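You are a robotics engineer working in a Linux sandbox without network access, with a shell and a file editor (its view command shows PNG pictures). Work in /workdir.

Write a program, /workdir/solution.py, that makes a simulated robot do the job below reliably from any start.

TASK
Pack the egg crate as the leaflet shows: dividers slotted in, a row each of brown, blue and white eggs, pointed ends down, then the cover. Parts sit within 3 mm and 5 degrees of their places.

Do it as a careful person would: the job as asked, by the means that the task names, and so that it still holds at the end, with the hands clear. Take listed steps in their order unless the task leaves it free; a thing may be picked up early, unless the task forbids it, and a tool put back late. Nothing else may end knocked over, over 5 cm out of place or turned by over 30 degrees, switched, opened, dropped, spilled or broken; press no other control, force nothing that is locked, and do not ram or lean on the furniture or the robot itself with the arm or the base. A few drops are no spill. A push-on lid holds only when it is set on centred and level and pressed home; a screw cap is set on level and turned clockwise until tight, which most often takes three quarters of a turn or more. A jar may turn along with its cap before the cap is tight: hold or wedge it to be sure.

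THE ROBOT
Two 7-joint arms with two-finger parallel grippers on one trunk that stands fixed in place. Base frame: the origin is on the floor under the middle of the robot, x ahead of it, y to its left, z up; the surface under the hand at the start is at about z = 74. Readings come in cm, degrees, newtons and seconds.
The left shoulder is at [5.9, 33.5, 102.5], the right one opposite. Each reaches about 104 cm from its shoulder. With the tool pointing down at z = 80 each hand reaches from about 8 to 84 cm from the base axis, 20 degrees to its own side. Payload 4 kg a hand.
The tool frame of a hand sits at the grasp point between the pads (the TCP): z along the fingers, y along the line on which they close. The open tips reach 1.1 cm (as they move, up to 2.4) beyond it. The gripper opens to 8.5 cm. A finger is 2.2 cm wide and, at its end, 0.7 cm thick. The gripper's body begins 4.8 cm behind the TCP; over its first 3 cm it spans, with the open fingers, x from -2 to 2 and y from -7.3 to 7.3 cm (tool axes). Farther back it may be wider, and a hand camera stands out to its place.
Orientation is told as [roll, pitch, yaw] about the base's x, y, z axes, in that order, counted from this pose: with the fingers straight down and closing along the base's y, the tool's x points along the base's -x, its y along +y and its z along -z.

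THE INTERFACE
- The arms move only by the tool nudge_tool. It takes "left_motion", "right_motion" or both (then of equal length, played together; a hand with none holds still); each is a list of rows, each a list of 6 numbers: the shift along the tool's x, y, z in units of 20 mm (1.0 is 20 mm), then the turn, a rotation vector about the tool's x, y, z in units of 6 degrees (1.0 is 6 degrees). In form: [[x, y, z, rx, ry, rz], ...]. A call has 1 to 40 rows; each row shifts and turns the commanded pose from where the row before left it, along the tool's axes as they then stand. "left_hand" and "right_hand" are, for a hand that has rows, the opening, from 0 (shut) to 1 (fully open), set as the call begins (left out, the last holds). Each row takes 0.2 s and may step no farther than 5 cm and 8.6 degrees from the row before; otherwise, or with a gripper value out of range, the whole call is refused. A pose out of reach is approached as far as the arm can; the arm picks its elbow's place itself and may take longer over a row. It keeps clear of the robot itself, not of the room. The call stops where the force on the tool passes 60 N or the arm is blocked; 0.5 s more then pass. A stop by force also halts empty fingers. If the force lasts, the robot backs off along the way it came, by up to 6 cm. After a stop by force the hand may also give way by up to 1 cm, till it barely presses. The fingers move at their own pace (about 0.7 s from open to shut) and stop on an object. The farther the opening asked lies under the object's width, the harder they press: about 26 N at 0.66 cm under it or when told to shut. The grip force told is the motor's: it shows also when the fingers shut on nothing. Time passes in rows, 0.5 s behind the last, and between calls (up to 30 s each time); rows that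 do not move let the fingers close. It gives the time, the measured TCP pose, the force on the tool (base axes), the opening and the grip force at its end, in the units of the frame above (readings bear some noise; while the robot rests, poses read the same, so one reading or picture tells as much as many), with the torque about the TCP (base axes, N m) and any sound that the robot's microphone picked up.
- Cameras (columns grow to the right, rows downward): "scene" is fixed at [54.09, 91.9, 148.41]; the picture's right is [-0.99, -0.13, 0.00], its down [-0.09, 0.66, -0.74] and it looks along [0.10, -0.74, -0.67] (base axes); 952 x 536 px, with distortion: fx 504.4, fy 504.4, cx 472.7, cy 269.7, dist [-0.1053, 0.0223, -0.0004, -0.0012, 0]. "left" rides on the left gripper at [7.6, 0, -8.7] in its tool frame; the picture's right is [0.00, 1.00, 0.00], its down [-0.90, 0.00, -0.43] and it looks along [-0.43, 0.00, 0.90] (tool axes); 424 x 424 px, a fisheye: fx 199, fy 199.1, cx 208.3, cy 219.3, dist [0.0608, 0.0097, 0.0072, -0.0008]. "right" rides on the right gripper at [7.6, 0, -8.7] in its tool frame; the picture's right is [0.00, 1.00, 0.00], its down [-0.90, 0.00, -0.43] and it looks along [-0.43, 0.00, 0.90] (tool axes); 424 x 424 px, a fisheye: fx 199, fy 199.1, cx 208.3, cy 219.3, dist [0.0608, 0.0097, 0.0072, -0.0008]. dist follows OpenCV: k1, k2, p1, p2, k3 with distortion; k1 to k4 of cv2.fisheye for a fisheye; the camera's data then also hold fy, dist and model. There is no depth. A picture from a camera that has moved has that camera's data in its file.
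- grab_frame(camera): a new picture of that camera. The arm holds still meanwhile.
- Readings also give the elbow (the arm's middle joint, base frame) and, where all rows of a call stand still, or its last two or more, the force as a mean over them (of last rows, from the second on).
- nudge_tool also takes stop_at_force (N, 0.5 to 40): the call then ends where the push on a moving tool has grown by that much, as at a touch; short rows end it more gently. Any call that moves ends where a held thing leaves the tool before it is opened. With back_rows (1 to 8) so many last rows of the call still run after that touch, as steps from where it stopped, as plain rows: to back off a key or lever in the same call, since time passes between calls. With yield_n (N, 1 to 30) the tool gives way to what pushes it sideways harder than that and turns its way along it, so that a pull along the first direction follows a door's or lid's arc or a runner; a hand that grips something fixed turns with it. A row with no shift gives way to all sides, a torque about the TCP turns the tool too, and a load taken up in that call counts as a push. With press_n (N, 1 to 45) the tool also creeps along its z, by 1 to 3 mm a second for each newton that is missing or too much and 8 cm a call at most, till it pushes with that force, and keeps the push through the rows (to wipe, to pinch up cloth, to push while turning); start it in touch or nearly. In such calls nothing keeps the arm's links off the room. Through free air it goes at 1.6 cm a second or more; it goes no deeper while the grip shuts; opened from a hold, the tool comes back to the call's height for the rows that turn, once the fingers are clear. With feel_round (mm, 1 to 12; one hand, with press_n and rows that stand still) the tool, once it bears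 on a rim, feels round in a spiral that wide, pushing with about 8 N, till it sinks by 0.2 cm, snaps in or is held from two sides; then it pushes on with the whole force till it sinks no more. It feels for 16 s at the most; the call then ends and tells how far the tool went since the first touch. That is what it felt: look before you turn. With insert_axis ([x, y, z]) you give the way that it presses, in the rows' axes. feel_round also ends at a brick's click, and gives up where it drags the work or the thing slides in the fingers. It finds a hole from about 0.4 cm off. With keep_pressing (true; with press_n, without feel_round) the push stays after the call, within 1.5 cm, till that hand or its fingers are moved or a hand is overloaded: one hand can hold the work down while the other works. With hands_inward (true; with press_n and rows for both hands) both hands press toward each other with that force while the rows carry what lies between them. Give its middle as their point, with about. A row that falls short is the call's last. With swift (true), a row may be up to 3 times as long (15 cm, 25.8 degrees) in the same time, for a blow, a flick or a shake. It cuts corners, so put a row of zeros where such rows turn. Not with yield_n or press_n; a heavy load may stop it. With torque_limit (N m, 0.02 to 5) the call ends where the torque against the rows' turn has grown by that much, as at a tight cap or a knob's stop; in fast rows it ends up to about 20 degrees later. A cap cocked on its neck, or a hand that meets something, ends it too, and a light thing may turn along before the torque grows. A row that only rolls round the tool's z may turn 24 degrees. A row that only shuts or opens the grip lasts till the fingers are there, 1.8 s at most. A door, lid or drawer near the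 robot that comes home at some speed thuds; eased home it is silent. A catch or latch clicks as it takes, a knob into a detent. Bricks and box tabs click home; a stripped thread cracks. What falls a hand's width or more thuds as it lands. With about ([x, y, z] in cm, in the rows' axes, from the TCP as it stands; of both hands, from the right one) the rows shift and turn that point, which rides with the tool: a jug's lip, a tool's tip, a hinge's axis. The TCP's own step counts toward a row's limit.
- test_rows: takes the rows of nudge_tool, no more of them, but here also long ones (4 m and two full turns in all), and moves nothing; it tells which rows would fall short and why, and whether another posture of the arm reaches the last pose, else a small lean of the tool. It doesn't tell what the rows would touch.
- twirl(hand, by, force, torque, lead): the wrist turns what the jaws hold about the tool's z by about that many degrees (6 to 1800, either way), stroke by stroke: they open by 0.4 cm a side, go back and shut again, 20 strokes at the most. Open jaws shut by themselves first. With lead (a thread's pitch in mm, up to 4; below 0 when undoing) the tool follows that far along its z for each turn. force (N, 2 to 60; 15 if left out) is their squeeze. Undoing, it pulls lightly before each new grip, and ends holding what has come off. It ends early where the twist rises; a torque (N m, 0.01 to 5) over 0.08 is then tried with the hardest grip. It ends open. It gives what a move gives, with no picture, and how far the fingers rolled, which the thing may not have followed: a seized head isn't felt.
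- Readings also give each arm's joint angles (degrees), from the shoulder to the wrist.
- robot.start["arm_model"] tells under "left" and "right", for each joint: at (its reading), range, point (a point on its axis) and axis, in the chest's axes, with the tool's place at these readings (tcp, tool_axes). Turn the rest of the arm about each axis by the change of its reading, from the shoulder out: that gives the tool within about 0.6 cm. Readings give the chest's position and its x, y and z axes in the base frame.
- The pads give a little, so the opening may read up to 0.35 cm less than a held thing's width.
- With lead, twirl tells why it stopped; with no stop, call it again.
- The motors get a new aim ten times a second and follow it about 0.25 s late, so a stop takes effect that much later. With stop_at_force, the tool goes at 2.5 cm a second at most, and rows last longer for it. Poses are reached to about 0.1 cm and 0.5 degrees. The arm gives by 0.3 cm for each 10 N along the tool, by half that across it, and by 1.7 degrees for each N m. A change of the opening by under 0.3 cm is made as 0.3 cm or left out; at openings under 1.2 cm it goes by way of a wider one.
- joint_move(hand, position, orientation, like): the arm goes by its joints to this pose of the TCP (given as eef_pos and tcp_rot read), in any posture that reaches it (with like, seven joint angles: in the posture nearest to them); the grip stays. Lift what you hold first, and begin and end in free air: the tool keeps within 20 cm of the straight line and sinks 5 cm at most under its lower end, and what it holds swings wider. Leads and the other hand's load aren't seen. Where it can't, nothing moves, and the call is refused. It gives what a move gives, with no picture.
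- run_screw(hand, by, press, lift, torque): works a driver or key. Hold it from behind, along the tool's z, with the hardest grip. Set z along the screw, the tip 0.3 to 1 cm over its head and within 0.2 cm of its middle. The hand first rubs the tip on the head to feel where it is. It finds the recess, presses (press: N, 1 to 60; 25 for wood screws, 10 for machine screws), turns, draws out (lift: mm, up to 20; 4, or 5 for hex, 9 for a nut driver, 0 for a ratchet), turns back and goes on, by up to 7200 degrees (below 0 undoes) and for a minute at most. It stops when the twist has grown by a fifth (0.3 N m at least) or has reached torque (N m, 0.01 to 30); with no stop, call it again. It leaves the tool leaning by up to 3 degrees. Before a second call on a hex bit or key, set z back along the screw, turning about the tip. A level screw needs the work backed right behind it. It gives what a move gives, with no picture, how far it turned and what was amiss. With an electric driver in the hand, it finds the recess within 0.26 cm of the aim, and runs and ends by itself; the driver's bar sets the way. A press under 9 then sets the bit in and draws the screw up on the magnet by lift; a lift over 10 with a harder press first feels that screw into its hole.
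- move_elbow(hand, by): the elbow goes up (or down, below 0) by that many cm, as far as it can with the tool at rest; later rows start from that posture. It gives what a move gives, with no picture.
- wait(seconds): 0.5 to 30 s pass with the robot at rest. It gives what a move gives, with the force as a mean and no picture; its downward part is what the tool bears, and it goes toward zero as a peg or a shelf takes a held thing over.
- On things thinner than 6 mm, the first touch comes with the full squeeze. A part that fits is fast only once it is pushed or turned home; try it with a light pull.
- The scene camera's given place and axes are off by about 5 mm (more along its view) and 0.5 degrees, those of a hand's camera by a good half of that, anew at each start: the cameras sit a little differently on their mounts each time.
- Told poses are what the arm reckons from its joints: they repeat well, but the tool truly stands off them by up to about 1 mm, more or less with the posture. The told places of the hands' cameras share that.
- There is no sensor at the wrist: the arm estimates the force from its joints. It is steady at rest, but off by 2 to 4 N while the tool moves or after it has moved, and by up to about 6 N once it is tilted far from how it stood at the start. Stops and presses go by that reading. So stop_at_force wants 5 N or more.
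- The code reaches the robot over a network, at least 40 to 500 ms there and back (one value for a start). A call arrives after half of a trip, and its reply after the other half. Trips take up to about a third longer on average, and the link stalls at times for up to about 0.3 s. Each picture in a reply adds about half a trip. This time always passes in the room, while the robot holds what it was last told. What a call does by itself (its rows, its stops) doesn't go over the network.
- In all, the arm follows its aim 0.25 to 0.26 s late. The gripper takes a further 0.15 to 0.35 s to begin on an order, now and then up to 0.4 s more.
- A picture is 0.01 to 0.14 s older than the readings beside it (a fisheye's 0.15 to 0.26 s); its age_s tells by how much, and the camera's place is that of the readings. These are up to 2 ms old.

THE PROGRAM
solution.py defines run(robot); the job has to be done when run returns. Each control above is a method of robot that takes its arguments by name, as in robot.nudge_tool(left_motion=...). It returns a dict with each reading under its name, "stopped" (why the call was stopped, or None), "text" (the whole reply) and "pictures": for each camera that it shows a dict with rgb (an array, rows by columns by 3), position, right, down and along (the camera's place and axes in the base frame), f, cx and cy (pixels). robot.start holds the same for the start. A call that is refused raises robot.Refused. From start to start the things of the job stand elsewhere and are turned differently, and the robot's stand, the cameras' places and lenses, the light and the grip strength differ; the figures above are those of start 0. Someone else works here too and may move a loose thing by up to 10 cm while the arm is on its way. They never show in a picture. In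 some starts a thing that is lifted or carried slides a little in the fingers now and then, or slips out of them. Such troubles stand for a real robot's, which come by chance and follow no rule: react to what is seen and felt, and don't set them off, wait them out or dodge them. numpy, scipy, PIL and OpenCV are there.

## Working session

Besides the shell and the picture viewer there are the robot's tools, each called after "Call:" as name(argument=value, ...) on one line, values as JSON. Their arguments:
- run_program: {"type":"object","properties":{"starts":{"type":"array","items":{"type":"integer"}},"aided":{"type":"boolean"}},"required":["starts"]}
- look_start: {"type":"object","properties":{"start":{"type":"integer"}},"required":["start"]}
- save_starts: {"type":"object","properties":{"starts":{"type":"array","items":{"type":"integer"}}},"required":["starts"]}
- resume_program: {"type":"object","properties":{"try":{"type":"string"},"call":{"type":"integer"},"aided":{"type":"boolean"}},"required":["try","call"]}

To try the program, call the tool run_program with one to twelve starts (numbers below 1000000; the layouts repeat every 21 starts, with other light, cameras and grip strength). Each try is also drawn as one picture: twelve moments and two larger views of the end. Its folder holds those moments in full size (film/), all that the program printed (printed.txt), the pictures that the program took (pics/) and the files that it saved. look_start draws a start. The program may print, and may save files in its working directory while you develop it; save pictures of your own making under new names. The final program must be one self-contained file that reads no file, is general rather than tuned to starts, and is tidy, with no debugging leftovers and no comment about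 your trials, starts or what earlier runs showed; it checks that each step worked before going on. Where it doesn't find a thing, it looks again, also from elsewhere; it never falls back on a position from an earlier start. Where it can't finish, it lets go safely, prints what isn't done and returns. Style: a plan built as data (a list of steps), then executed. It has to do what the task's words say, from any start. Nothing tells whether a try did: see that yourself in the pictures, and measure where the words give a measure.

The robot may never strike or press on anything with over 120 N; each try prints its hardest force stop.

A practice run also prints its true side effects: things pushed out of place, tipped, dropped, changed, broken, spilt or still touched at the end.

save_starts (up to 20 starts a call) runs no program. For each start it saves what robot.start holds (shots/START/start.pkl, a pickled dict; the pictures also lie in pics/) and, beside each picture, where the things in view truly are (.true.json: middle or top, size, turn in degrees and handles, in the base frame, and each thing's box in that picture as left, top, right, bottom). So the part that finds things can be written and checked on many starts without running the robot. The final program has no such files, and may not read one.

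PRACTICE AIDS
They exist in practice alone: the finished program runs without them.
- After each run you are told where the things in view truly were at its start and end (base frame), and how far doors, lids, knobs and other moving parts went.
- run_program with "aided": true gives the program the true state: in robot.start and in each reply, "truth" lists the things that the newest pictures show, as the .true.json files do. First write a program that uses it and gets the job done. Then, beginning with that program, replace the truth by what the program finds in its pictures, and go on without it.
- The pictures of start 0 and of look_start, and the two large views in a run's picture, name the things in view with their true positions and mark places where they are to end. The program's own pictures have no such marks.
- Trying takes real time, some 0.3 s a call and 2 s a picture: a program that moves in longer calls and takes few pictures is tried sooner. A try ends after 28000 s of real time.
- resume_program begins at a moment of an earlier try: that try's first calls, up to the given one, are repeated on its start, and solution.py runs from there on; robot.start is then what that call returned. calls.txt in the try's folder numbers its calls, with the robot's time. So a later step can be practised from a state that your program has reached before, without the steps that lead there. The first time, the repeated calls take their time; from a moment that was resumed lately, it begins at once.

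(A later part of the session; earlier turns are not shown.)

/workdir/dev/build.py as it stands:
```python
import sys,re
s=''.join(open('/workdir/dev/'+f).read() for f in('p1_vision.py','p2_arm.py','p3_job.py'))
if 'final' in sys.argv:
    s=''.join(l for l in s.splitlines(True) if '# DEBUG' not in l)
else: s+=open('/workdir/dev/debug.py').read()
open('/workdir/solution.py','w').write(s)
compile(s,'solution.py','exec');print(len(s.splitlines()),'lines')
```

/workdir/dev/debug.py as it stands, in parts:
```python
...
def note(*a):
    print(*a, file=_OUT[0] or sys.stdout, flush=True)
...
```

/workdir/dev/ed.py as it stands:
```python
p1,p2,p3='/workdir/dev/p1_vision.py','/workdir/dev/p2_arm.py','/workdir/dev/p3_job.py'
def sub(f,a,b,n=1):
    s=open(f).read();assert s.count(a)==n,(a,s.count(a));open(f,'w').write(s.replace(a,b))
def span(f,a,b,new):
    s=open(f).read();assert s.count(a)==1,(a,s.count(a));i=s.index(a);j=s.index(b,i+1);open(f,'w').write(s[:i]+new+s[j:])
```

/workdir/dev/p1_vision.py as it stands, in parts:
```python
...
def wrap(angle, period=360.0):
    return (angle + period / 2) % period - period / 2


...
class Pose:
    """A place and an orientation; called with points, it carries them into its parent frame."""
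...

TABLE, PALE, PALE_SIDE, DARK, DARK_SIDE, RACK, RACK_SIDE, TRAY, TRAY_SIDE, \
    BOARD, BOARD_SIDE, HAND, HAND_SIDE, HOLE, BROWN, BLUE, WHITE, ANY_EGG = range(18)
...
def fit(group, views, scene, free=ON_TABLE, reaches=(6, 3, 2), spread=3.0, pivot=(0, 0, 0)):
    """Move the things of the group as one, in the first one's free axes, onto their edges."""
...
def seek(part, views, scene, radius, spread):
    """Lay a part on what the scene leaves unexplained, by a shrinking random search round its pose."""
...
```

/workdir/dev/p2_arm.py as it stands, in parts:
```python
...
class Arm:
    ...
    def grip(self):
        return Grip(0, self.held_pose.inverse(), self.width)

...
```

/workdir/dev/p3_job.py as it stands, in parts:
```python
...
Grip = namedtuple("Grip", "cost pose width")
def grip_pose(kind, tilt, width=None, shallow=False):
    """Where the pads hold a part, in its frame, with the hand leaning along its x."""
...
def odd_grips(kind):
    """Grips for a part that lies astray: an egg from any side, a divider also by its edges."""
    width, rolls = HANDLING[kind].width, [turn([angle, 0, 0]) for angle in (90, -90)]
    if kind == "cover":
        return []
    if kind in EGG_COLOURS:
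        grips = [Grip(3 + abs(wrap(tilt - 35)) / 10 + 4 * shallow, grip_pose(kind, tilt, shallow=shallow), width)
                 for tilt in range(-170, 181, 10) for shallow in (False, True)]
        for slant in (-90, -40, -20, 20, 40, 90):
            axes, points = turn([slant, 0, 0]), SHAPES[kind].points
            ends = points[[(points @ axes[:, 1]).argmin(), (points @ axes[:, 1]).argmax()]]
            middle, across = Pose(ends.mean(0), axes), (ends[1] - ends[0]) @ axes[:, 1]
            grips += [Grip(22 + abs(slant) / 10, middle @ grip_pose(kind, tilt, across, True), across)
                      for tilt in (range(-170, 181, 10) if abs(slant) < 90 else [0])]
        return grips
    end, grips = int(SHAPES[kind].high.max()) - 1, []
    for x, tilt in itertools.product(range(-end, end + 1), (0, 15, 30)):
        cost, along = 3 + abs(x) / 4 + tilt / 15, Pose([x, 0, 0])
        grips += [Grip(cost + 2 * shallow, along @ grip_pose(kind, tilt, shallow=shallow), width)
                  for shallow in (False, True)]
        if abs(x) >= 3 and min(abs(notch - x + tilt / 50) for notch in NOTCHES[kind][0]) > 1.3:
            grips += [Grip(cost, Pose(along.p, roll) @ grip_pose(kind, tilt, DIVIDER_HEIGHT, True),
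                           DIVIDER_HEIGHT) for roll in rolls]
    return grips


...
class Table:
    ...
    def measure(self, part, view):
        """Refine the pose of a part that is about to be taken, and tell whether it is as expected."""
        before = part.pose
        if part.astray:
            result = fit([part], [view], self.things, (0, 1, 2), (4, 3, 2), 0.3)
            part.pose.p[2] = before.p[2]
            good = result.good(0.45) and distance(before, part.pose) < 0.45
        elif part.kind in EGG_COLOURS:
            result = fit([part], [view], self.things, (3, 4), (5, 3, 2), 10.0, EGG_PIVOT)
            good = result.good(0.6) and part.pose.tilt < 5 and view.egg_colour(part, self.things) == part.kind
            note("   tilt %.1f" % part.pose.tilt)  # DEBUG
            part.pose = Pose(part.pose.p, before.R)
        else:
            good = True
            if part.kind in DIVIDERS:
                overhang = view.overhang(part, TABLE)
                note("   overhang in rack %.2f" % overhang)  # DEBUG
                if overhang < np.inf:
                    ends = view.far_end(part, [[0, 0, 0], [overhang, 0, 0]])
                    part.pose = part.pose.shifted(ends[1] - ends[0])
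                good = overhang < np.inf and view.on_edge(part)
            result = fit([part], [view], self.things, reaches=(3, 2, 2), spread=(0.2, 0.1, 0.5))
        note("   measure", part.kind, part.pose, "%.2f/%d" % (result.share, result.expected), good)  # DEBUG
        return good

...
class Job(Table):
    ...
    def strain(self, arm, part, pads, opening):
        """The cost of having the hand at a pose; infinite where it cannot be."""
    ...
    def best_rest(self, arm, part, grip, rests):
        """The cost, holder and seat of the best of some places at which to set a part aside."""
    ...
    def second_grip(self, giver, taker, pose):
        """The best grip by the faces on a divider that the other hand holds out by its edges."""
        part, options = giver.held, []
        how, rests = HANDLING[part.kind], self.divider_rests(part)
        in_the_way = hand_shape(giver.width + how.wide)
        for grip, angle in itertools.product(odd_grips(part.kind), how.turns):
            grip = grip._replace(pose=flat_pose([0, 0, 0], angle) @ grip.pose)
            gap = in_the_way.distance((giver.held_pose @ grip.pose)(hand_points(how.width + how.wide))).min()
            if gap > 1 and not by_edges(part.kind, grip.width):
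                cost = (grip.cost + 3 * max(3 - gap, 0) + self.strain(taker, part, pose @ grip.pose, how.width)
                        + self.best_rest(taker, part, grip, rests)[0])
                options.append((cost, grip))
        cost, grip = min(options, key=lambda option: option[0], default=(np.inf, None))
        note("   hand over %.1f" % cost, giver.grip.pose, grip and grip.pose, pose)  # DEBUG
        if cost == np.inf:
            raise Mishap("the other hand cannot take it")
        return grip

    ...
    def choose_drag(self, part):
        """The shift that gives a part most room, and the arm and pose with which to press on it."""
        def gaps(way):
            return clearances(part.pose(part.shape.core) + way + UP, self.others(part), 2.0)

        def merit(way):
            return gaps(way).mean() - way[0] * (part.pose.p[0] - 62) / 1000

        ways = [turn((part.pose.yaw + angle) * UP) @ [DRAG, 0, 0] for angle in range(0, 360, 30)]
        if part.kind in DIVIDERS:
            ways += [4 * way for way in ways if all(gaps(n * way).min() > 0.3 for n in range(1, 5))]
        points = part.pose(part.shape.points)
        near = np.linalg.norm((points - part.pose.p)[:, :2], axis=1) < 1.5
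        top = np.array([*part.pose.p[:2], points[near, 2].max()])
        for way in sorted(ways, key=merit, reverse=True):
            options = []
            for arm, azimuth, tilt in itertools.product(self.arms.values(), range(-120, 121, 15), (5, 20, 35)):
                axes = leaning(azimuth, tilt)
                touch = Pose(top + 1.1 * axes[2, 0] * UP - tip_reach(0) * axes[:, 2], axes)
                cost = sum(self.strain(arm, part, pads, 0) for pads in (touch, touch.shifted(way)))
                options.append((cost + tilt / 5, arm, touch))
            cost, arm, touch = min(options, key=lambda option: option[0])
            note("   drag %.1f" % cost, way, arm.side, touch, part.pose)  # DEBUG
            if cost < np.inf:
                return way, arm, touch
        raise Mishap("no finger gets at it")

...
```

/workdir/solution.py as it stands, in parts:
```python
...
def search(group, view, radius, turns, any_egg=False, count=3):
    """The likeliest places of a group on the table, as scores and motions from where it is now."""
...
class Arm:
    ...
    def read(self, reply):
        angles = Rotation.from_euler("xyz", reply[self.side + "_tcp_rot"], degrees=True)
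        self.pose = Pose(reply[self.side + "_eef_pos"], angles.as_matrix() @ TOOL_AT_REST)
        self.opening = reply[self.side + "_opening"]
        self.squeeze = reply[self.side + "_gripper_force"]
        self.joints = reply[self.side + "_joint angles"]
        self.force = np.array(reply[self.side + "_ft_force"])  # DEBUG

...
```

```bash
cd /workdir; sed -n 430,840p dev/p1_vision.py
```

```text
    def project(self, points):
        q = (points - self.eye.p) @ self.eye.R
        radius = np.hypot(q[..., 0], q[..., 1]) + 1e-12
        angle = np.minimum(np.arctan2(radius, q[..., 2]), 1.6)
        return q[..., :2] * (angle * self.stretch(angle) / radius)[..., None] * self.focal + self.centre

    def rays(self, pixels):
        q = (pixels - self.centre) / self.focal
        angle = radius = np.linalg.norm(q, axis=-1, keepdims=True)
        for _ in range(8):
            angle = radius / self.stretch(angle)
        return np.concatenate([unit(q) * np.sin(angle), np.cos(angle)], -1) @ self.eye.R.T

    def inside(self, pixels):
        return ((pixels > 4) & (pixels < self.size - 5)).all(-1) & (
            np.linalg.norm((pixels - self.centre) / self.focal, axis=-1) < 1.17)

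    def colours(self, pixels):
        pixels = pixels.astype(np.float32)
        return cv2.remap(self.image, pixels[..., 0], pixels[..., 1], cv2.INTER_LINEAR,
                         borderMode=cv2.BORDER_REPLICATE)

    def likeness(self, points, surface):
        """How much the picture looks like a surface at rows of points, from 0 to 1."""
        pixels = self.project(points)
        choices = list(EGG_COLOURS.values()) if surface == ANY_EGG else [surface]
        apart = ((tone(self.colours(pixels))[..., None, :] - tone(PALETTE[choices])) ** 2).sum(-1)
        return np.where(self.inside(pixels), 1 / (1 + (apart.min(-1) / 4) ** 2), 0.3)

    def patch(self, group, scene):
        """The tones of the picture where a group of things should be in sight."""
        pixels = self.lattice(4)
        rays = self.rays(pixels)
        depth = cast(group, self.eye.p, rays)[0]
        hit = np.flatnonzero(depth < np.inf)
        others = [t for t in scene if t not in group] + [self.hand]
        column, row = pixels[hit[depth[hit] < cast(others, self.eye.p, rays[hit])[0]]].astype(int).T
        return tone(self.image[row, column])

    def bare_share(self, group, scene):
        """The share of a group's area in the picture that shows the bare table instead."""
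        wooden = [thing for thing in group if thing.kind not in EGG_COLOURS]
        apart = self.patch(wooden, scene + group)[:, :2] - tone(PALETTE[TABLE])[:2]
        return ((apart[:, 0] < 2.0) & (apart[:, 1] < 1.4)).mean() if len(apart) else 1.0

    def traces(self, shape, scene):
        """For every second pixel, how much more it looks like a shape than like the known scene."""
        tones = tone(self.image[::2, ::2])
        pixels = 2.0 * np.indices(tones.shape[:2]).transpose(1, 2, 0)[..., ::-1]
        surface = cast(scene + [self.hand], self.eye.p, self.rays(pixels).reshape(-1, 3))[1]
        surface = surface.reshape(tones.shape[:2])
        alike = 1 / (1 + (((tones[:, :, None] - tone(PALETTE)) ** 2).sum(-1) / 5) ** 2)
        explained = np.zeros(surface.shape)
        for known in np.unique(surface):
            near = cv2.dilate((surface == known).astype(np.uint8), np.ones((3, 3)))
            explained = np.maximum(explained, near * alike[..., known])
        trace = np.maximum(alike[..., shape.surfaces].max(-1) - explained, 0) * self.inside(pixels)
        return trace - cv2.GaussianBlur(trace, (0, 0), 12)

    def egg_colour(self, egg, scene):
        """The colour of an egg, or None if none is seen at its place."""
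        tones = self.patch([egg], scene)
        if len(tones) < 6:
            return None
        apart = {name: np.linalg.norm((np.median(tones, axis=0) - tone(PALETTE[surface])) * (1, 1, 0.7))
                 for name, surface in EGG_COLOURS.items()}
        name = min(apart, key=apart.get)
        return name if apart[name] < 2.3 else None

    def far_end(self, divider, offsets):
        """Points on top of a divider, given from its end that is ahead of the hand."""
        end = np.sign(divider.pose.R[:, 0] @ self.tool.R[:, 0])
        corner = divider.shape.high.max(0) * (1, 0, 1)
        return divider.pose((corner + offsets) * (end, end, 1))

    def overhang(self, divider, beyond):
        """How far ahead of its expected place the far end of a divider is seen against a surface."""
        tip = self.far_end(divider, [[0, 0, 0], [1, 0, 0]])
        start, end = self.project(tip)
        scale = np.linalg.norm(end - start)
        found, clear = self.find_edges(tip[:1], unit(end - start)[None], STEPS[DARK, [beyond]], 1.3 * scale)
        return (found[0] - start) @ (end - start) / scale ** 2 if clear[0] else np.inf

    def notch_lead(self, divider):
        """How much more plainly a divider shows notches where they should be than on its other edge."""
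        notches, side = NOTCHES[divider.kind]
        places = [[[[x + slip + beside, 0, z] for beside in (-0.6, 0, 0.6)] for slip in (-0.2, 0, 0.2)]
                  for z in (0.55 * side, -0.55 * side) for x in notches]
        pixels = self.project(divider.pose(places))
        tones = tone(self.colours(pixels.reshape(-1, 3, 2))).reshape(pixels.shape[:3] + (3,))
        odd = np.linalg.norm(tones[:, :, ::2] - tones[:, :, 1:2], axis=3).min(2).max(1)
        rays = unit(divider.pose(places)[:, 1, 1] - self.eye.p)
        seen = self.inside(pixels).all((1, 2)) & (cast([self.hand], self.eye.p, rays)[0] == np.inf)
        here, there = odd.reshape(2, -1)[:, seen.reshape(2, -1).all(0)]
        return (here - there).sum()

    def on_edge(self, divider):
        """Whether the far end of a divider shows as a thin line against the table."""
        points = self.far_end(divider, [[[x, y, 0] for x in (-0.6, -0.45, -0.3)] for y in (-0.7, 0, 0.7)])
        left, top, right = tone(self.colours(self.project(points)))[..., 0].mean(1)
        note("   on edge %.1f" % (top - max(left, right)))  # DEBUG
        return top - max(left, right) > 2.5

    def edges(self, thing, scene, margin=1.8):
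        """The clear edges of a thing: own points, directions across them and colour steps.

        An egg's outline has no colour step, as the shade round it varies too much.
        """
        points, tangents, within = thing.shape.outline(thing.pose.inverse()(self.eye.p))
        world = thing.pose(points)
        pixels = self.project(world)
        keep = self.inside(pixels)
        points, tangents, within, world, pixels = (
            a[keep] for a in (points, tangents, within, world, pixels))
        along = unit(self.project(world + 0.01 * tangents @ thing.pose.R.T) - pixels)
        across = along[:, ::-1] * (-1, 1)
        offsets = np.array([-margin, -0.25, 0.25, margin])[:, None, None]
        rays = self.rays(pixels + offsets * across).reshape(-1, 3)
        solids = [t for t in scene if t is not thing] + [thing] * isinstance(thing.shape, Boxes)
        solids += [self.hand] * (thing is not self.pads)
        depth, surface = (a.reshape(4, -1) for a in cast(solids, self.eye.p, rays))
        distance = np.linalg.norm(world - self.eye.p, axis=1)
        seen = depth[1:3].min(0) > distance - 0.25
        if thing is not self.pads:
            seen &= ~np.isin(surface, (HAND, HAND_SIDE)).any(0)
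        if isinstance(thing.shape, Ovoid):
            return points[seen], across[seen], np.zeros((seen.sum(), 3))
        if thing.kind in DIVIDERS and thing.pose.tilt > 30:
            own = (cast([thing], self.eye.p, rays)[0] < np.inf).reshape(4, -1)
            seen &= own[1] != own[2]
            return points[seen], across[seen], np.zeros((seen.sum(), 3))
        seen &= (within >= 0) | (depth[1:3].min(0) < distance + 0.25)
        seen &= (surface[0] == surface[1]) & (surface[2] == surface[3])
        seen &= (within != HOLE) | ((surface == PALE).all(0) & (depth.min(0) > distance - 0.8))
        before, after = np.where(within >= 0, within, surface[1]), surface[2]
        seen &= (before != after) & (np.minimum(before, after) != HAND)
        return points[seen], across[seen], STEPS[before, after][seen]

    def find_edges(self, world, across, steps, reach):
        """Where each edge lies in the picture, looking reach pixels to either side."""
        pixels = self.project(world)
        if not len(pixels):
            return pixels, np.zeros(0, bool)
        offsets = np.arange(-reach - 1.5, reach + 1.6, 0.5)
        line = pixels[:, None] + offsets[:, None] * across[:, None]
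        aside = 0.8 * (across[:, ::-1] * (1, -1))[:, None]
        colours = (self.colours(line - aside) + self.colours(line) + self.colours(line + aside)) / 3
        change = (colours[:, 4:] - colours[:, :-4]) / 2
        slope = np.where(steps.any(1)[:, None], (change * steps[:, None]).sum(2),
                         0.6 * np.linalg.norm(change, axis=2))
        offsets = offsets[2:-2]
        peak = (slope[:, 1:-1] >= slope[:, :-2]) & (slope[:, 1:-1] >= slope[:, 2:])
        merit = peak * slope[:, 1:-1] / (1 + (offsets[1:-1] / reach) ** 2)
        index, k = np.arange(len(pixels)), merit.argmax(1) + 1
        a, b, c = (slope[index, k + d] for d in (-1, 0, 1))
        found = offsets[k] + 0.25 * np.clip((a - c) / np.minimum(a - 2 * b + c, -1e-6), -2, 2)
        return pixels + found[:, None] * across, merit.max(1) > 2.5


def solve(residuals, so_far, prior, scale):
    """A robust least-squares step for unknowns that have come so far and have a prior spread."""
    step, stiffness = np.zeros(len(so_far)), np.diag(1 / np.square(prior))
    start = residuals(step)
    slopes = np.stack([(residuals(0.01 * e) - start) / 0.01 for e in np.eye(len(step))], 1)
    for _ in range(10):
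        weighted = slopes.T / (1 + ((start + slopes @ step) / scale) ** 2)
        step = -np.linalg.solve(weighted @ slopes + stiffness, weighted @ start + stiffness @ so_far)
    return step, start + slopes @ step


class Fit:
    """How well a model agrees with the pictures: edges expected, the share found and how closely."""

    def __init__(self, expected, misses, slack):
        self.expected = expected
        self.share = (abs(misses) < slack).sum() / max(expected, 1)
        self.closeness = (1 / (1 + (misses / 0.4) ** 2)).sum() / (expected + 10)

    def good(self, share, expected=15):
        return self.share >= share and self.expected >= expected


ON_TABLE = (0, 1, 5)


def fit(group, views, scene, free=ON_TABLE, reaches=(6, 3, 2), spread=3.0, pivot=(0, 0, 0)):
    """Move the things of the group as one, in the first one's free axes, onto their edges."""
    spread, so_far = np.broadcast_to(spread, len(free)), np.zeros(len(free))
    scene = [t for t in scene if t not in group] + list(group)

    def motion(step):
        full = np.zeros(6)
        full[list(free)] = step
        frame = group[0].pose @ Pose(pivot)
        return frame.stepped(full) @ frame.inverse()

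    for reach in reaches:
        matches, expected = [], 0
        for view, thing in itertools.product(views, group):
            points, across, steps = view.edges(thing, scene)
            found, clear = view.find_edges(thing.pose(points), across, steps, reach)
            matches.append((view, thing.pose(points)[clear], across[clear], found[clear]))
            expected += len(points)

        def residuals(step):
            move = motion(step)
            return np.concatenate([((view.project(move(world)) - found) * across).sum(1)
                                   for view, world, across, found in matches])

        step, left = solve(residuals, so_far, spread, reach / 4)
        so_far += step
        move = motion(step)
        for thing in group:
            thing.pose = move @ thing.pose
    return Fit(expected, left, views[0].camera.slack)


def probes(group, view):
    """Points in sight on each upper surface of a group, and on the table round it."""
    cell, centre = 0.25, group[0].pose.p
    span = np.arange(-group[0].shape.bound - 4, group[0].shape.bound + 4, cell)
    points = np.stack(np.meshgrid(span, span, [20.0]), -1).reshape(-1, 3) + centre
    depth, surface = cast(group, points, np.tile(-UP, (len(points), 1)))
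    points[:, 2] = np.maximum(points[:, 2] - depth, view.camera.table_z)
    if group[0].kind == "crate":
        holes = group[0].pose(group[0].shape.holes)
        near = np.linalg.norm(points[:, None] - holes, axis=2).min(1) < HOLE_RADIUS
        surface[near & (surface == PALE)] = HOLE
    found = []
    for kind in np.unique(surface):
        mask = (surface == kind).reshape(len(span), -1).astype(np.uint8)
        inset = cv2.distanceTransform(mask, cv2.DIST_L2, 3).ravel() * cell
        index = np.flatnonzero((inset >= min(0.7, inset.max() * 0.6)) & (inset < 2.0))
        chosen = points[np.random.default_rng(0).permutation(index)[:150]]
        sight = chosen - view.eye.p
        clear = cast(group, view.eye.p, unit(sight))[0] > np.linalg.norm(sight, axis=1) - 0.3
        if clear.sum() > 5:
            found.append((kind, chosen[clear][:80]))
    return found


def search(group, view, radius, turns, any_egg=False, count=3):
    """The likeliest places of a group on the table, as scores and motions from where it is now."""
    cell, centre = 0.5, group[0].pose.p
    marks = probes(group, view)
    inner = int(radius / cell)
    rim = int(max(np.linalg.norm((p - centre)[:, :2], axis=1).max() for _, p in marks) / cell) + 2
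    span = np.arange(-inner - rim, inner + rim + 1) * cell
    plane = np.stack(np.meshgrid(span, span, [0.0], indexing="ij"), -1)[:, :, 0] + centre * (1, 1, 0)
    scores = np.zeros((len(turns), 2 * inner + 1, 2 * inner + 1))
    for surface, points in marks:
        surface = ANY_EGG if any_egg and surface in EGG_COLOURS.values() else surface
        heights = np.round(points[:, 2] * 2) / 2
        maps = {z: view.likeness(plane + z * UP, surface) for z in set(heights)}
        for score, angle in zip(scores, turns):
            cells = np.round((points - centre) @ turn(angle * UP).T / cell).astype(int) + rim
            for (i, j, _), z in zip(cells, heights):
                score += maps[z][i:i + len(score), j:j + len(score)] / (len(points) * len(marks))
    places = []
    for _ in range(count):
        k, i, j = np.unravel_index(scores.argmax(), scores.shape)
        shift = np.array([i - inner, j - inner, 0]) * cell
        places.append((scores[k, i, j], flat_pose(centre + shift, turns[k]) @ Pose(-centre)))
        scores[max(k - 2, 0):k + 3, max(i - 3, 0):i + 4, max(j - 3, 0):j + 4] = 0
    return places


def clearances(points, things, far=3.0):
    """How far each point is from the nearest of the things, up to far; below 0 within one."""
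    gaps = np.full(len(points), far)
    for thing in things:
        near = np.linalg.norm(points - thing.pose.p, axis=1) < thing.shape.bound + far
        if near.any():
            gaps[near] = np.minimum(gaps[near], thing.shape.distance(thing.pose.inverse()(points[near])))
    return gaps


def least_gap(points, things):
    """How near points come to the table or to any of the things, up to 1 cm."""
    return min(points[:, 2].min() - TABLE_Z, clearances(points, things, 1.0).min())


def seek(part, views, scene, radius, spread):
    """Lay a part on what the scene leaves unexplained, by a shrinking random search round its pose."""
    rng = np.random.default_rng(0)
    traces = [view.traces(part.shape, scene) for view in views]
    core = rng.permutation(part.shape.core)[:60]
    level = flat_pose(part.pose.p * (1, 1, 0) + (TABLE_Z + 3) * UP, part.pose.yaw)
    spread, trials = np.array([radius / 2, radius / 2, 2.5, *spread]), np.zeros((1, 6))
    fine = np.minimum(spread, (4, 4, 4, 90, 20, 20))
    for count, scatter, blur in ((40000, spread, 3.0), (8000, 0.3 * fine, 3.0), (8000, 0.2 * fine, 2.2),
                                 (8000, 0.12 * fine, 1.5), (8000, 0.07 * fine, 1.0), (8000, 0.04 * fine, 0.7)):
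        trials = np.vstack([trials, rng.choice(trials, count) + rng.normal(size=(count, 6)) * scatter])
        axes = level.R @ Rotation.from_euler("xyz", trials[:, 3:], degrees=True).as_matrix()
        points = level(trials[:, :3])[:, None] + core @ axes.transpose(0, 2, 1)
        heights = points[..., 2].min(1) - TABLE_Z
        scores = -0.1 * (np.maximum(-heights, 0) + np.maximum(heights - 7, 0))
        x = points[..., 0].mean(1)
        scores -= 0.2 * abs(x - np.clip(x, FRONT_X - 2, max(BACK_X + 2, level.p[0] + 12)))
        for view, trace in zip(views, traces):
            column, row = np.clip(view.project(points) / 2 + 0.5, 0, len(trace) - 1).astype(int).T
            scores += cv2.GaussianBlur(trace, (0, 0), blur)[row, column].mean(0) / len(views)
        best = np.argsort(-scores)[:count // 80]
        part.pose, trials = Pose(level(trials[best[0], :3]), axes[best[0]]), trials[best]
    return scores.max()


def ways_to_lie(kind, pose):
    """Poses from which to fit a part that was found only roughly, and how far the fit may go."""
    if kind in EGG_COLOURS:
        leans = [(0, 0), (180, 0), *itertools.product((55, 115), range(0, 360, 72))]
        return ([flat_pose(pose.p, yaw).stepped([0, 0, 0, lean, 0, 0]) for lean, yaw in leans],
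                (2, 2, 2, 40, 40, 0.1))
    if kind in DIVIDERS:
        along = pose.R[:, 0]
        across = unit(np.cross(UP, along))
        upright = Pose(pose.p, np.c_[along, across, np.cross(along, across)])
        return [upright.stepped([0, 0, 0, roll, 0, 0]) for roll in (0, 90, 55, -55)], (1, 1, 1, 1, 4, 4)
    return [pose], (2, 2, 2, 8, 8, 8)


def settle_ends(egg, views, scene):
    """Tell an egg's blunt end from its pointed one by the shape of its outline in each picture."""
    poses = [egg.pose, egg.pose.stepped([0, 0, -0.4, 180, 0, 0])]
    scores = [sum(fit([Thing(egg.kind, pose)], [view], scene, (0, 1, 2), (4, 2, 2), 1.0).closeness
                  for view in views) for pose in poses]
    note("   ends lead %.2f" % (scores[0] - scores[1]))  # DEBUG
    if scores[1] > scores[0]:
        egg.pose = poses[1]
        fit([egg], views, scene, range(5), (4, 3, 2, 2), (2, 2, 2, 20, 20))


def recognise(part, views, scene, radius):
    """Find a part that may lie in any way within some radius of its pose; tell whether it was found."""
    centre, tried = part.pose, []
    for _ in range(3):
        part.pose = centre
        evidence = seek(part, views, scene + tried, radius,
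                        (8, 8, 12) if part.kind == "cover" else (90, 8, 25))
        tried.append(Thing(part.kind, part.pose))
        starts, spread = ways_to_lie(part.kind, part.pose)
        if part.kind in DIVIDERS:
            starts.append(part.home[0].pose @ part.home[1])
        trials = []
        for part.pose in starts:
            result = fit([part], views, scene, range(6), (6, 4, 3, 2, 2), spread)
            gap = least_gap(part.pose(part.shape.points), scene)
            trials.append((result.closeness - 0.3 * min(abs(gap), 1), part.pose))
        score, part.pose = max(trials, key=lambda t: t[0])
        note("   recognise", part.kind, "evidence %.2f" % evidence, tried[-1].pose, "score %.2f" % score, part.pose, np.array([t[0] for t in trials]))  # DEBUG
        if score > (0.42 if part.kind in EGG_COLOURS else 0.27):
            if part.kind in EGG_COLOURS:
                settle_ends(part, views, scene)
            elif part.kind in DIVIDERS and part.pose.tilt > 30:
                lead = sum(view.notch_lead(part) for view in views)
                note("   notch lead %.1f" % lead)  # DEBUG
                part.pose = part.pose.stepped([0, 0, 0, 180 * (lead < 0), 0, 0])
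            return True
    return False


def calibrate(camera, views, crate):
    """Learn a camera's errors and the table's height from views of the pads and the empty crate.

    The unknowns are the mount (6), the lens (3), the crate (4), the size of its holes, the
    pads (3) and the arm's own small error in each view (3 each).
    """
    prior = np.array([1, 1, 1, 2, 2, 2, 0.7, 4, 4, 3, 3, 0.1, 3, 0.2] + [0.03] * 3 * (1 + len(views)))
    state, start = np.zeros(len(prior)), Pose([*crate.pose.p[:2], TABLE_Z], crate.pose.R)

    def apply(state):
        camera.error = state[:9]
        crate.pose = start.stepped(np.insert(state[9:13], 3, (0, 0)))
        for view in views:
            view.set_error(camera.error)
            view.pads.pose = view.tool @ Pose(state[14:17])

    def match(view, thing, reach):
        points, across, steps = view.edges(thing, [])
        found, clear = view.find_edges(thing.pose(points), across, steps, reach)
        spokes = np.zeros_like(points)
        if thing is crate:
            spokes = points[:, None] - crate.shape.holes
            spokes = spokes[np.arange(len(points)), np.linalg.norm(spokes, axis=2).argmin(1)]
            clear &= abs(np.linalg.norm(spokes, axis=1) - HOLE_RADIUS) < 1e-6
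        return view, thing, points[clear], spokes[clear], across[clear], found[clear]

    def residuals(step):
        apply(state + step)
        swell, shifts = (state + step)[13], (state + step)[17:].reshape(-1, 3)
        misses = []
        for view, thing, points, spokes, across, found in matches:
            world = thing.pose(points + swell * spokes) + shifts[views.index(view)] * (thing is crate)
            misses.append(((view.project(world) - found) * across).sum(1))
        return np.concatenate(misses)

    apply(state)
    for stage, reach in enumerate((8, 6, 4, 5, 3, 2, 2)):
        matches = [match(view, crate, reach) for view in views]
        matches += [match(view, view.pads, reach) for view in views if stage >= 3]
        state = state + solve(residuals, state, prior, reach / 5)[0]
        apply(state)
    camera.table_z, camera.slack = crate.pose.p[2], 0.9
```

```bash
cd /workdir; cat > dev/lint.py <<'E'
import ast,sys,re,collections
src=open('/workdir/solution.py').read();t=ast.parse(src)
loads=collections.Counter()
for n in ast.walk(t):
    if isinstance(n,ast.Name) and isinstance(n.ctx,ast.Load): loads[n.id]+=1
    if isinstance(n,ast.Attribute) and isinstance(n.ctx,ast.Load): loads['.'+n.attr]+=1
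for n in t.body:
    if isinstance(n,(ast.FunctionDef,ast.ClassDef)):
        if not loads[n.name] and n.name!='run': print('unused',n.name)
    elif isinstance(n,ast.Assign):
        for m in ast.walk(n):
            if isinstance(m,ast.Name) and isinstance(m.ctx,ast.Store) and not loads[m.id]: print('unused const',m.id)
for f in ast.walk(t):
    if isinstance(f,ast.FunctionDef):
        l={n.id for n in ast.walk(f) if isinstance(n,ast.Name) and isinstance(n.ctx,ast.Load)}
        s={n.id for n in ast.walk(f) if isinstance(n,ast.Name) and isinstance(n.ctx,ast.Store)}|{a.arg for a in f.args.args}
        u=s-l-{'_','self'}
        if u: print(f.name,'unused',u)
        if not loads[f.name] and not loads['.'+f.name] and not f.name.startswith('__') and f.name!='run': print('unused fn',f.name)
    if isinstance(f,ast.Attribute) and isinstance(f.ctx,ast.Store) and not loads['.'+f.attr]: print('unused attr',f.attr)
for i,l in enumerate(src.splitlines(),1):
    if len(l)>110: print(i,len(l),l.strip()[:70])
print([l for l in src.splitlines() if re.search(r'note\(|DEBUG|open\(|truth',l)])
E
python3 dev/build.py final; python3 dev/lint.py; grep -n "#" solution.py | grep -v "# ---" | cut -c1-150
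```

```text
1819 lines
unused const PALE_SIDE
unused const DARK_SIDE
unused const RACK_SIDE
unused const TRAY_SIDE
unused const BOARD_SIDE
unused const _
recognise unused {'evidence'}
outline unused {'eye'}
721 111 (8000, 0.12 * fine, 1.5), (8000, 0.07 * fine, 1.0), (8000, 0.04 * fine
1091 113 grips = [Grip(3 + abs(wrap(tilt - 35)) / 10 + 4 * shallow, grip_pose(k
1596 111 cost = (grip.cost + 3 * max(3 - gap, 0) + self.strain(taker, part, pos
1696 111 for arm, azimuth, tilt in itertools.product(self.arms.values(), range(
[]
17:FRONT_X, BACK_X = 42.0, 88.0  # The free part of the table; the leaflet stands behind it.
94:# Usual colour of each surface once the table has been balanced to PALETTE[TABLE].
1001:# Seats are given in the crate's frame: x runs to the robot's right and y away from it.
1017:# How each kind of part is handled.
1018:#   width: between the pads            wide, loose: extra opening to take it and to let it go
1019:#   squeeze: jaws' aim under its width tilts: leans of the hand, the best first
1020:#   turns: those that leave it alike   play: axes in which it may sit askew in the hand, and how far
1021:#   backdrop: how far ahead of its seat the crate's floor is bare, to see its far end against
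1022:#   way_in: its poses on the way into the seat, as (ahead, up, pitch); a divider dips its far end
1023:#           into the slot first, which leaves the other end more room
1046:# Where each hand starts to search for what.
1050:# Poses of the hand, from the middle of the crate, in which its camera is calibrated.
1058:# Where shut fingers reach in behind the near wall to draw a thing nearer, and the slack they have.
1371:    # Choosing
1476:    # Handling
1717:    # Carrying out the plan
```

```bash
cd /workdir/dev; python3 - <<'E'
from ed import *
sub(p1,'''        evidence = seek(part, views, scene + tried, radius,
                        (8, 8, 12) if part.kind == "cover" else (90, 8, 25))
''','''        seek(part, views, scene + tried, radius, (8, 8, 12) if part.kind == "cover" else (90, 8, 25))
''')
sub(p1,'"evidence %.2f" % evidence, ','')
sub(p1,'''        part.pose, trials = Pose(level(trials[best[0], :3]), axes[best[0]]), trials[best]
    return scores.max()
''','''        part.pose, trials = Pose(level(trials[best[0], :3]), axes[best[0]]), trials[best]
''')
sub(p1,'''    for count, scatter, blur in ((40000, spread, 3.0), (8000, 0.3 * fine, 3.0), (8000, 0.2 * fine, 2.2),
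                                 (8000, 0.12 * fine, 1.5), (8000, 0.07 * fine, 1.0), (8000, 0.04 * fine, 0.7)):
''','''    finer = [(8000, share * fine, blur)
             for share, blur in ((0.3, 3.0), (0.2, 2.2), (0.12, 1.5), (0.07, 1.0), (0.04, 0.7))]
    for count, scatter, blur in [(40000, spread, 3.0)] + finer:
''')
sub(p1,'''TABLE, PALE, PALE_SIDE,''','''# The surfaces that are told apart; the sides of a box have the number after that of its top.
TABLE, PALE, PALE_SIDE,''')
sub(p3,'''        grips = [Grip(3 + abs(wrap(tilt - 35)) / 10 + 4 * shallow, grip_pose(kind, tilt, shallow=shallow), width)
''','''        grips = [Grip(3 + abs(wrap(tilt - 35)) / 10 + 4 * shallow,
                      grip_pose(kind, tilt, shallow=shallow), width)
''')
sub(p3,'''                cost = (grip.cost + 3 * max(3 - gap, 0) + self.strain(taker, part, pose @ grip.pose, how.width)
                        + self.best_rest(taker, part, grip, rests)[0])
''','''                cost = (grip.cost + 3 * max(3 - gap, 0) + self.best_rest(taker, part, grip, rests)[0]
                        + self.strain(taker, part, pose @ grip.pose, how.width))
''')
sub(p3,'''            for arm, azimuth, tilt in itertools.product(self.arms.values(), range(-120, 121, 15), (5, 20, 35)):
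''','''            for arm, azimuth, tilt in itertools.product(self.arms.values(), range(-120, 121, 15),
                                                        (5, 20, 35)):
''')
sub(p3,'''            result = fit([part], [view], self.things, reaches=(3, 2, 2), spread=(0.2, 0.1, 0.5))
        note("   measure", part.kind, part.pose, "%.2f/%d" % (result.share, result.expected), good)  # DEBUG
''','''            fit([part], [view], self.things, reaches=(3, 2, 2), spread=(0.2, 0.1, 0.5))
        note("   measure", part.kind, part.pose, good)  # DEBUG
''')
E
cd ..; grep -n "seek(" dev/*.py | grep -v p1_ | head; python3 dev/build.py final; python3 dev/lint.py; python3 dev/build.py; (timeout 550 python3 dev/mock.py 4 2>&1 | tail -5 | cut -c1-200)
```

```text
dev/t10.py:8:    sc=seek(part,V[:3],T,24,(0,0,0) if egg else (8,8,12) if part.kind=='cover' else (90,8,25));p0=part.pose
1821 lines
unused const PALE_SIDE
unused const DARK_SIDE
unused const RACK_SIDE
unused const TRAY_SIDE
unused const BOARD_SIDE
unused const _
outline unused {'eye'}
[]
1906 lines
MOCK off: white egg 2 0.31 2.5
MOCK off: white egg 3 5.64 2.5
MOCK off: white egg 4 11.24 2.5
MOCK off: cover 34.24 0.0
MOCK done 401 calls 135 pictures
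```

```bash
cd /workdir; cat dev/mock.py; cat dev/debug.py | head -100
```

```text
"""kinematic mock robot for smoke tests: mock.py START [event python]"""
import sys,pickle,copy;sys.path.insert(0,'/workdir');sys.path.insert(0,'/workdir/dev')
import numpy as np,cv2
import solution as S
from solution import Pose,Thing,turn,UP,flat_pose
from scipy.spatial.transform import Rotation as Ro
class Mock:
    is_replay=True
    class Refused(Exception): pass
    def __init__(s,n,hook=None):
        s.start=st=pickle.load(open('/workdir/shots/%d/start.pkl'%n,'rb'));s.hook=hook;s.rng=np.random.default_rng(n)
        s.pose={h:Pose(st[h+'_eef_pos'],Ro.from_euler('xyz',st[h+'_tcp_rot'],degrees=True).as_matrix()@np.diag([-1.,1,-1])) for h in('left','right')}
        s.cam={h:s.pose[h].R.T@np.array([st['pictures'][h][k] for k in('right','down','along')]).T for h in s.pose}
        s.open={'left':8.5,'right':8.5};s.held={'left':None,'right':None};s.n=0;s.pics=[];s.lifts=0
        r=s.rng;u=r.uniform
        s.things=[Thing('crate',flat_pose([u(68,73),u(12,17),74],u(-100,-80))),Thing('cover',flat_pose([u(68,72),u(46,50),74],u(-100,-80)))]
        s.things+=S.holder_with_parts('long rack',flat_pose([u(48,52),u(30,40),74],u(-105,-70)))+S.holder_with_parts('short rack',flat_pose([u(48,52),u(-10,4),74],u(-105,-80)))
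        tray=S.holder_with_parts('tray',flat_pose([u(68,72),u(-20,-16),74],u(-100,-85)))
        for e,c in zip(tray[1:],r.permutation(['brown','blue','white']*4)): e.kind=str(c);e.shape=S.SHAPES[c]
        s.things+=tray;s.rays={}
    def reply(s,stopped=None):
        d={'stopped':stopped,'text':'','t':s.n}
        for h,p in s.pose.items():
            d[h+'_eef_pos']=p.p.tolist();d[h+'_tcp_rot']=Ro.from_matrix(p.R@np.diag([-1.,1,-1])).as_euler('xyz',degrees=True).tolist()
            d[h+'_opening']=s.open[h];d[h+'_gripper_force']=20 if s.held[h] or s.open[h]<.05 else 0;d[h+'_ft_force']=[0,0,0];d[h+'_joint angles']=[0]*7;d[h+'_elbow']=[20,30,135]
        return d
    def jaws(s,h,o):
        if s.held[h]:
            if o>s.open[h]+.1:
                t=s.held[h][0];s.held[h]=None;s.open[h]=o
                if s.hook: s.hook(s,'release',h,t)
            return
        g=np.stack(np.meshgrid(np.linspace(-1,1,9),np.arange(-s.open[h]/2,s.open[h]/2,.02),np.linspace(-1.2,S.tip_reach(o)-.05,12)),-1).reshape(-1,3)
        for t in s.things if o<s.open[h] and len(g) else []:
            if t.kind in S.HANDLING and np.linalg.norm(t.pose.p-s.pose[h].p)<t.shape.bound+3:
                ins=t.shape.distance(t.pose.inverse()(s.pose[h](g)))<0
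                if ins.any() and np.ptp(g[ins,1])>o-.05:
                    mid=(g[ins,1].max()+g[ins,1].min())/2;t.pose=t.pose.shifted(-mid*s.pose[h].R[:,1])
                    s.held[h]=[t,s.pose[h].inverse()@t.pose];s.open[h]=np.ptp(g[ins,1])-.02;s.lifts+=1;return
        s.open[h]=o
    def nudge_tool(s,**k):
        s.n+=1
        for h in s.pose:
            rows=k.get(h+'_motion')
            if rows is None: continue
            assert 1<=len(rows)<=40
            if h+'_hand' in k: assert 0<=k[h+'_hand']<=1;s.jaws(h,k[h+'_hand']*8.5)
            for r in rows:
                r=np.array(r);assert np.linalg.norm(r[:3])*2<=5 and np.linalg.norm(r[3:])*6<=8.6,r
                s.pose[h]=s.pose[h].stepped(r*[2,2,2,6,6,6])
                if s.held[h]: s.held[h][0].pose=s.pose[h]@s.held[h][1]
                if s.hook: s.hook(s,'row',h,s.held[h] and s.held[h][0])
        return s.reply()
    def grab_frame(s,camera):
        h=camera
        if h=='scene': return {'pictures':{}}
        p=dict(s.start['pictures'][h]);R=s.pose[h].R@s.cam[h]
        p.update(right=R[:,0],down=R[:,1],along=R[:,2]);v=S.View(p,S.Camera(),s.pose[h],s.open[h])
        if h not in s.rays: s.rays[h]=v.rays(np.stack(np.meshgrid(np.arange(424.),np.arange(424.)),-1).reshape(-1,2))@v.eye.R
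        rays=s.rays[h]@v.eye.R.T;o='right' if h=='left' else 'left'
        d,su=S.cast(s.things+[v.hand,Thing('hand',s.pose[o],shape=S.hand_shape(s.open[o]))],v.eye.p,rays)
        pads=S.cast([v.pads],v.eye.p,rays)[0]<d+.3;X=v.eye.p+rays*np.minimum(d,1e3)[:,None]
        for t in s.things:
            if t.kind=='crate':
                i=np.flatnonzero(su==S.PALE);q=t.pose.inverse()(X[i]);su[i[np.linalg.norm(q[:,None]-t.shape.holes,axis=2).min(1)<S.HOLE_RADIUS]]=S.HOLE
        im=S.PALETTE[su];im[pads]=(70,72,75)
        im=cv2.GaussianBlur(im.reshape(424,424,3),(0,0),.9)+s.rng.normal(0,2,(424,424,3))
        p['rgb']=np.clip(im,0,255).astype(np.uint8);s.pics.append(p['rgb']);return {'pictures':{h:p},'text':''}
    def report(s):
        c=s.things[0].pose
        for st in S.PLAN:
            t=min((t for t in s.things if t.kind==st.kind),key=lambda t:S.distance(t.pose,c@st.seat));d=S.distance(t.pose,c@st.seat)
            if d>.3 or t.pose.tilt>5: print('MOCK off:',st.name,'%.2f %.1f'%(d,t.pose.tilt))
        print('MOCK done',s.n,'calls',len(s.pics),'pictures')
if __name__=='__main__':
    g={'S':S,'np':np,'Pose':Pose,'turn':turn,'UP':UP,'flat_pose':flat_pose}
    if len(sys.argv)>2: exec(open(sys.argv[2]).read(),g)
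    m=Mock(int(sys.argv[1]),g.get('hook'))
    if 'setup' in g: g['setup'](m)
    S._OUT[0]=open('/tmp/mock%s.txt'%sys.argv[1],'w');S.run(m);m.report();pickle.dump(m.pics,open('/tmp/mockpics.pkl','wb'))


# DEBUG harness
import pickle, time, traceback, sys
np.set_printoptions(suppress=True, linewidth=220, precision=2)
Pose.__repr__ = lambda s: "<%.2f %.2f %.2f y%.1f t%.1f>" % (*s.p, s.yaw, s.tilt)
_LOG = []
_OUT = [None]
def note(*a):
    print(*a, file=_OUT[0] or sys.stdout, flush=True)
class _Recorder:
    def __init__(s, robot):
        s._r = robot; s.start = robot.start; s.Refused = robot.Refused; s.calls = []; s.n = 0
    def __getattr__(s, name):
        f = getattr(s._r, name)
        def call(**k):
            r = f(**k); s.calls.append((name, k, r))
            if r.get("stopped"): note("   !! call %d t=%s stopped: %s" % (len(s.calls), r.get("t"), r["stopped"]))
            extra = [l for l in r.get("text", "").split("\n") if l and not l.startswith(("t:", "left_", "right_", "chest", "truth", "left joints", "right joints")) and name != "grab_frame"]
            if extra and not r.get("stopped"): note("   .. call %d" % len(s.calls), " | ".join(extra)[:300])
            if name == "grab_frame": note("  [picture %d %s call %d]" % (s.n, k["camera"], len(s.calls))); s.n += 1
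            return r
        return call
_run = run
def run(robot):
    import builtins
    replay = getattr(robot, "is_replay", False) is True
    if not replay: _OUT[0] = open("notes.txt", "w")
    rec = _Recorder(robot)
    g = globals()
    g["print"] = lambda *a, **k: builtins.print(*a, **k) if "file" in k or replay else (builtins.print("PRINT", *a, file=_OUT[0], flush=True), "Not done" in str(a) and builtins.print(*a))
    try:
        _run(rec)
    except Exception:
        note(traceback.format_exc()); builtins.print('CRASH', traceback.format_exc().splitlines()[-1])
    finally:
        if not replay:
            for c in rec.calls:
                for p in c[2].get("pictures", {}).values():
                    p["rgb"] = cv2.imencode(".png", p["rgb"])[1]
            pickle.dump((rec.start, rec.calls), open("calls.pkl", "wb"))

# practice only: let go of the held part during its carry
_DROP = [None]
_play = Arm.play
def _play_with_drop(s, rows, opening=None, **options):
    if _DROP[0] is not None and s.held and len(rows) > 3 and abs(np.array(rows)[:, :3]).sum() > 3 and s.pose.p[2] > 81:
        k = int(_DROP[0] * (len(rows) - 2)); _DROP[0] = None; how = HANDLING[s.held.kind]
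        if k: _play(s, rows[:k])
        _play(s, (rows[k:] + 3 * STILL)[:3], how.width + 0.9)
        _play(s, 2 * STILL)
        _play(s, 4 * STILL, how.width - how.squeeze)
        s.aim = s.pose; note("   !! dropped on purpose at", s.pose)
        return True
    return _play(s, rows, opening, **options)
Arm.play = _play_with_drop
```

```bash
cd /workdir; grep -n -E "STEP|Stopped|done|: |Trace|Error" /tmp/mock4.txt | tail -40 | cut -c1-160
```

```text
140:STEP left short divider
162:STEP brown egg 2
180:STEP brown egg 1
198:STEP brown egg 3
216:STEP brown egg 4
234:STEP blue egg 3
252:STEP blue egg 4
270:STEP blue egg 2
288:STEP blue egg 1
306:STEP white egg 2
324:STEP white egg 1
342:STEP white egg 3
359:STEP blue egg 1
375:STEP white egg 2
391:STEP white egg 3
408:STEP brown egg 1
424:STEP blue egg 1
440:STEP white egg 2
456:STEP white egg 3
473:STEP brown egg 1
482:STEP brown egg 1
498:STEP blue egg 4
514:STEP blue egg 1
530:STEP white egg 2
533:STEP white egg 2
543:STEP white egg 2
546:STEP white egg 2
556:STEP white egg 2
559:STEP white egg 2
569:STEP white egg 2
572:STEP white egg 2
582:STEP white egg 2
585:STEP white egg 2
595:STEP white egg 2
598:STEP white egg 2
608:STEP white egg 2
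611:STEP white egg 2
621:STEP white egg 2
624:STEP white egg 2
634:STEP white egg 2
```

```bash
cd /workdir; sed -n '306,376p;525,560p' /tmp/mock4.txt | cut -c1-170; tail -5 /tmp/mock4.txt | cut -c1-170
```

```text
STEP white egg 2
   option 4.64 left turn 45 grip 1.4 <-0.31 0.00 1.54 y0.0 t152.0> (5.5, True) <63.36 -20.35 79.43 y-40.3 t152.0>
  [picture 57 left call 245]
   agree tray <69.72 -16.84 74.08 y-85.2 t0.0> 1.00/302 bare 0.00
   tilt 0.4
   measure white <63.61 -20.56 77.88 y-40.2 t0.0> True
   hold 4.260000000000003 20 [0 0 0]
   hold 4.260000000000003 20 [0 0 0]
   hold 4.260000000000003 20 [0 0 0]
  [picture 58 left call 252]
   in hand [ 0.08 -0.01  0.18] [ 0. -0. -0.] [0.77 0.67 0.54]
   agree crate <72.68 14.56 74.08 y-80.4 t0.0> 0.91/1245 bare 0.00
   entry [-0.  0. -0.] [0. 0. 0.]
   down [ 0.  -0.  -0.1] [0 0 0]
   hold 4.260000000000003 20 [0 0 0]
  [picture 59 left call 258]
   agree crate <72.68 14.56 74.08 y-80.4 t0.0> 0.91/1385 bare 0.00
   sits white t3.4 0.83/64 0.55
STEP white egg 1
   option 2.78 left turn 45 grip 0.0 <-0.50 0.00 1.49 y0.0 t145.0> (5.5, True) <69.07 -13.33 79.38 y-40.2 t145.0>
  [picture 60 left call 260]
   agree tray <69.71 -16.83 74.08 y-85.2 t0.0> 1.00/240 bare 0.00
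   tilt 0.4
   measure white <69.45 -13.65 77.88 y-40.2 t0.0> True
   hold 4.260000000000003 20 [0 0 0]
   hold 4.260000000000003 20 [0 0 0]
   hold 4.260000000000003 20 [0 0 0]
  [picture 61 left call 267]
   in hand [0.01 0.   0.03] [-0.  0.  0.] [0.77 0.72 0.7 ]
   agree crate <72.65 14.58 74.08 y-80.5 t0.0> 0.88/1296 bare 0.00
   entry [-0.  0. -0.] [ 0. -0.  0.]
   down [ 0.  -0.  -0.1] [0 0 0]
   hold 4.260000000000003 20 [0 0 0]
  [picture 62 left call 273]
   agree crate <72.66 14.59 74.08 y-80.5 t0.0> 0.87/1406 bare 0.00
   sits white t0.4 0.50/64 0.38
STEP white egg 3
INSPECT
  [picture 63 left call 275]
  [picture 64 left call 277]
  [picture 65 left call 279]
  [picture 66 left call 281]
   agree crate <72.70 14.55 74.08 y-80.4 t0.0> 0.87/1555 bare 0.00
   sits brown t1.5 0.82/236 0.53
   sits brown t3.2 0.81/225 0.53
   sits brown t1.2 0.83/233 0.52
   sits brown t1.9 0.81/225 0.52
   sits blue t2.6 0.77/248 0.49
   sits blue t3.0 0.86/239 0.52
   sits blue t3.0 0.78/230 0.49
   sits blue t3.7 0.81/194 0.58
   sits white t4.5 0.81/192 0.50
   sits white t2.1 0.91/151 0.60
STEP blue egg 1
   option 12.31 left turn 45 grip 1.4 <-0.31 0.00 1.54 y0.0 t152.0> (4.85, True) <70.90 23.13 79.40 y-35.3 t148.3>
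  [picture 67 left call 283]
   measure blue <71.24 22.88 77.88 y-35.4 t3.7> True
   hold 4.240000000000005 20 [0 0 0]
   hold 4.240000000000005 20 [0 0 0]
   hold 4.240000000000005 20 [0 0 0]
  [picture 68 left call 290]
   in hand [ 0.05  0.   -0.  ] [ 0. -0.  0.] [0.82 0.79 0.69]
   agree crate <72.70 14.57 74.08 y-80.5 t0.0> 0.89/1178 bare 0.00
   entry [-0.  0. -0.] [-0. -0.  0.]
   down [ 0.  -0.  -0.1] [0 0 0]
   hold 4.240000000000005 20 [0 0 0]
  [picture 69 left call 296]
   agree crate <72.70 14.58 74.08 y-80.4 t0.0> 0.89/1333 bare 0.00
   sits blue t1.9 0.84/64 0.55
STEP white egg 2
   option 15.29 left turn 45 grip 10.5 <0.45 0.00 1.81 y0.0 t180.0> (5.5, True) <66.92 16.31 79.72 y-35.4 t175.5>
   down [ 0.  -0.  -0.1] [0 0 0]
   hold 4.260000000000003 20 [0 0 0]
  [picture 102 left call 425]
   agree crate <72.75 14.55 74.08 y-80.4 t0.0> 0.83/1594 bare 0.00
   sits blue t9.1 0.95/64 0.60
STEP white egg 2
   drag 1.0 [-1.38 -0.81  0.  ] left <66.46 16.45 82.43 y-15.0 t175.0> <66.65 16.40 77.54 y0.2 t3.0>
   dragged <65.07 15.65 82.13 y-15.0 t175.0> [0 0 0]
STEP white egg 2
  [picture 103 left call 432]
  [picture 104 left call 434]
  [picture 105 left call 436]
  [picture 106 left call 438]
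   agree crate <72.69 14.56 74.08 y-80.5 t0.0> 0.83/1524 bare 0.00
   agree long rack <51.22 31.75 74.08 y-74.4 t0.0> 1.00/2 bare 0.00
   agree short rack <50.13 2.63 74.08 y-92.9 t0.0> 0.96/76 bare 0.00
   recognise white <66.68 16.38 78.67 y42.2 t171.8> score 0.55 <66.66 16.40 77.54 y0.1 t3.2> [0.55 0.27 0.25 0.2  0.11 0.2  0.2  0.33 0.33 0.26 0.25 0.32]
   ends lead 0.36
STEP white egg 2
   drag 1.0 [-1.38 -0.8   0.  ] left <66.47 16.45 82.43 y-15.0 t175.0> <66.66 16.40 77.54 y0.1 t3.2>
   dragged <65.08 15.65 82.13 y-15.0 t175.0> [0 0 0]
STEP white egg 2
  [picture 107 left call 445]
  [picture 108 left call 447]
  [picture 109 left call 449]
  [picture 110 left call 451]
   agree crate <72.69 14.56 74.08 y-80.4 t0.0> 0.83/1524 bare 0.00
   agree long rack <51.18 31.73 74.08 y-74.4 t0.0> 1.00/2 bare 0.00
   agree short rack <50.13 2.62 74.08 y-92.9 t0.0> 0.97/78 bare 0.00
   recognise white <66.73 16.42 78.57 y51.4 t4.4> score 0.55 <66.66 16.41 77.54 y0.0 t3.5> [0.55 0.38 0.24 0.25 0.12 0.2  0.16 0.32 0.3  0.29 0.28 0.32]
   ends lead 0.42
STEP white egg 2
   drag 1.0 [-1.38 -0.8   0.  ] left <66.46 16.46 82.43 y-15.0 t175.0> <66.66 16.41 77.54 y0.0 t3.5>
   dragged <65.08 15.66 82.13 y-15.0 t175.0> [0 0 0]
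STEP white egg 2
  [picture 111 left call 458]
   recognise white <66.68 16.38 78.73 y-31.3 t8.4> score 0.57 <66.66 16.40 77.55 y0.1 t3.3> [0.57 0.29 0.26 0.2  0.15 0.18 0.22 0.3  0.35 0.32 0.33 0.31]
   ends lead 0.42
STEP white egg 2
   drag 1.0 [-1.38 -0.8   0.  ] left <66.47 16.45 82.44 y-15.0 t175.0> <66.66 16.40 77.55 y0.1 t3.3>
   dragged <65.08 15.65 82.14 y-15.0 t175.0> [0 0 0]
```

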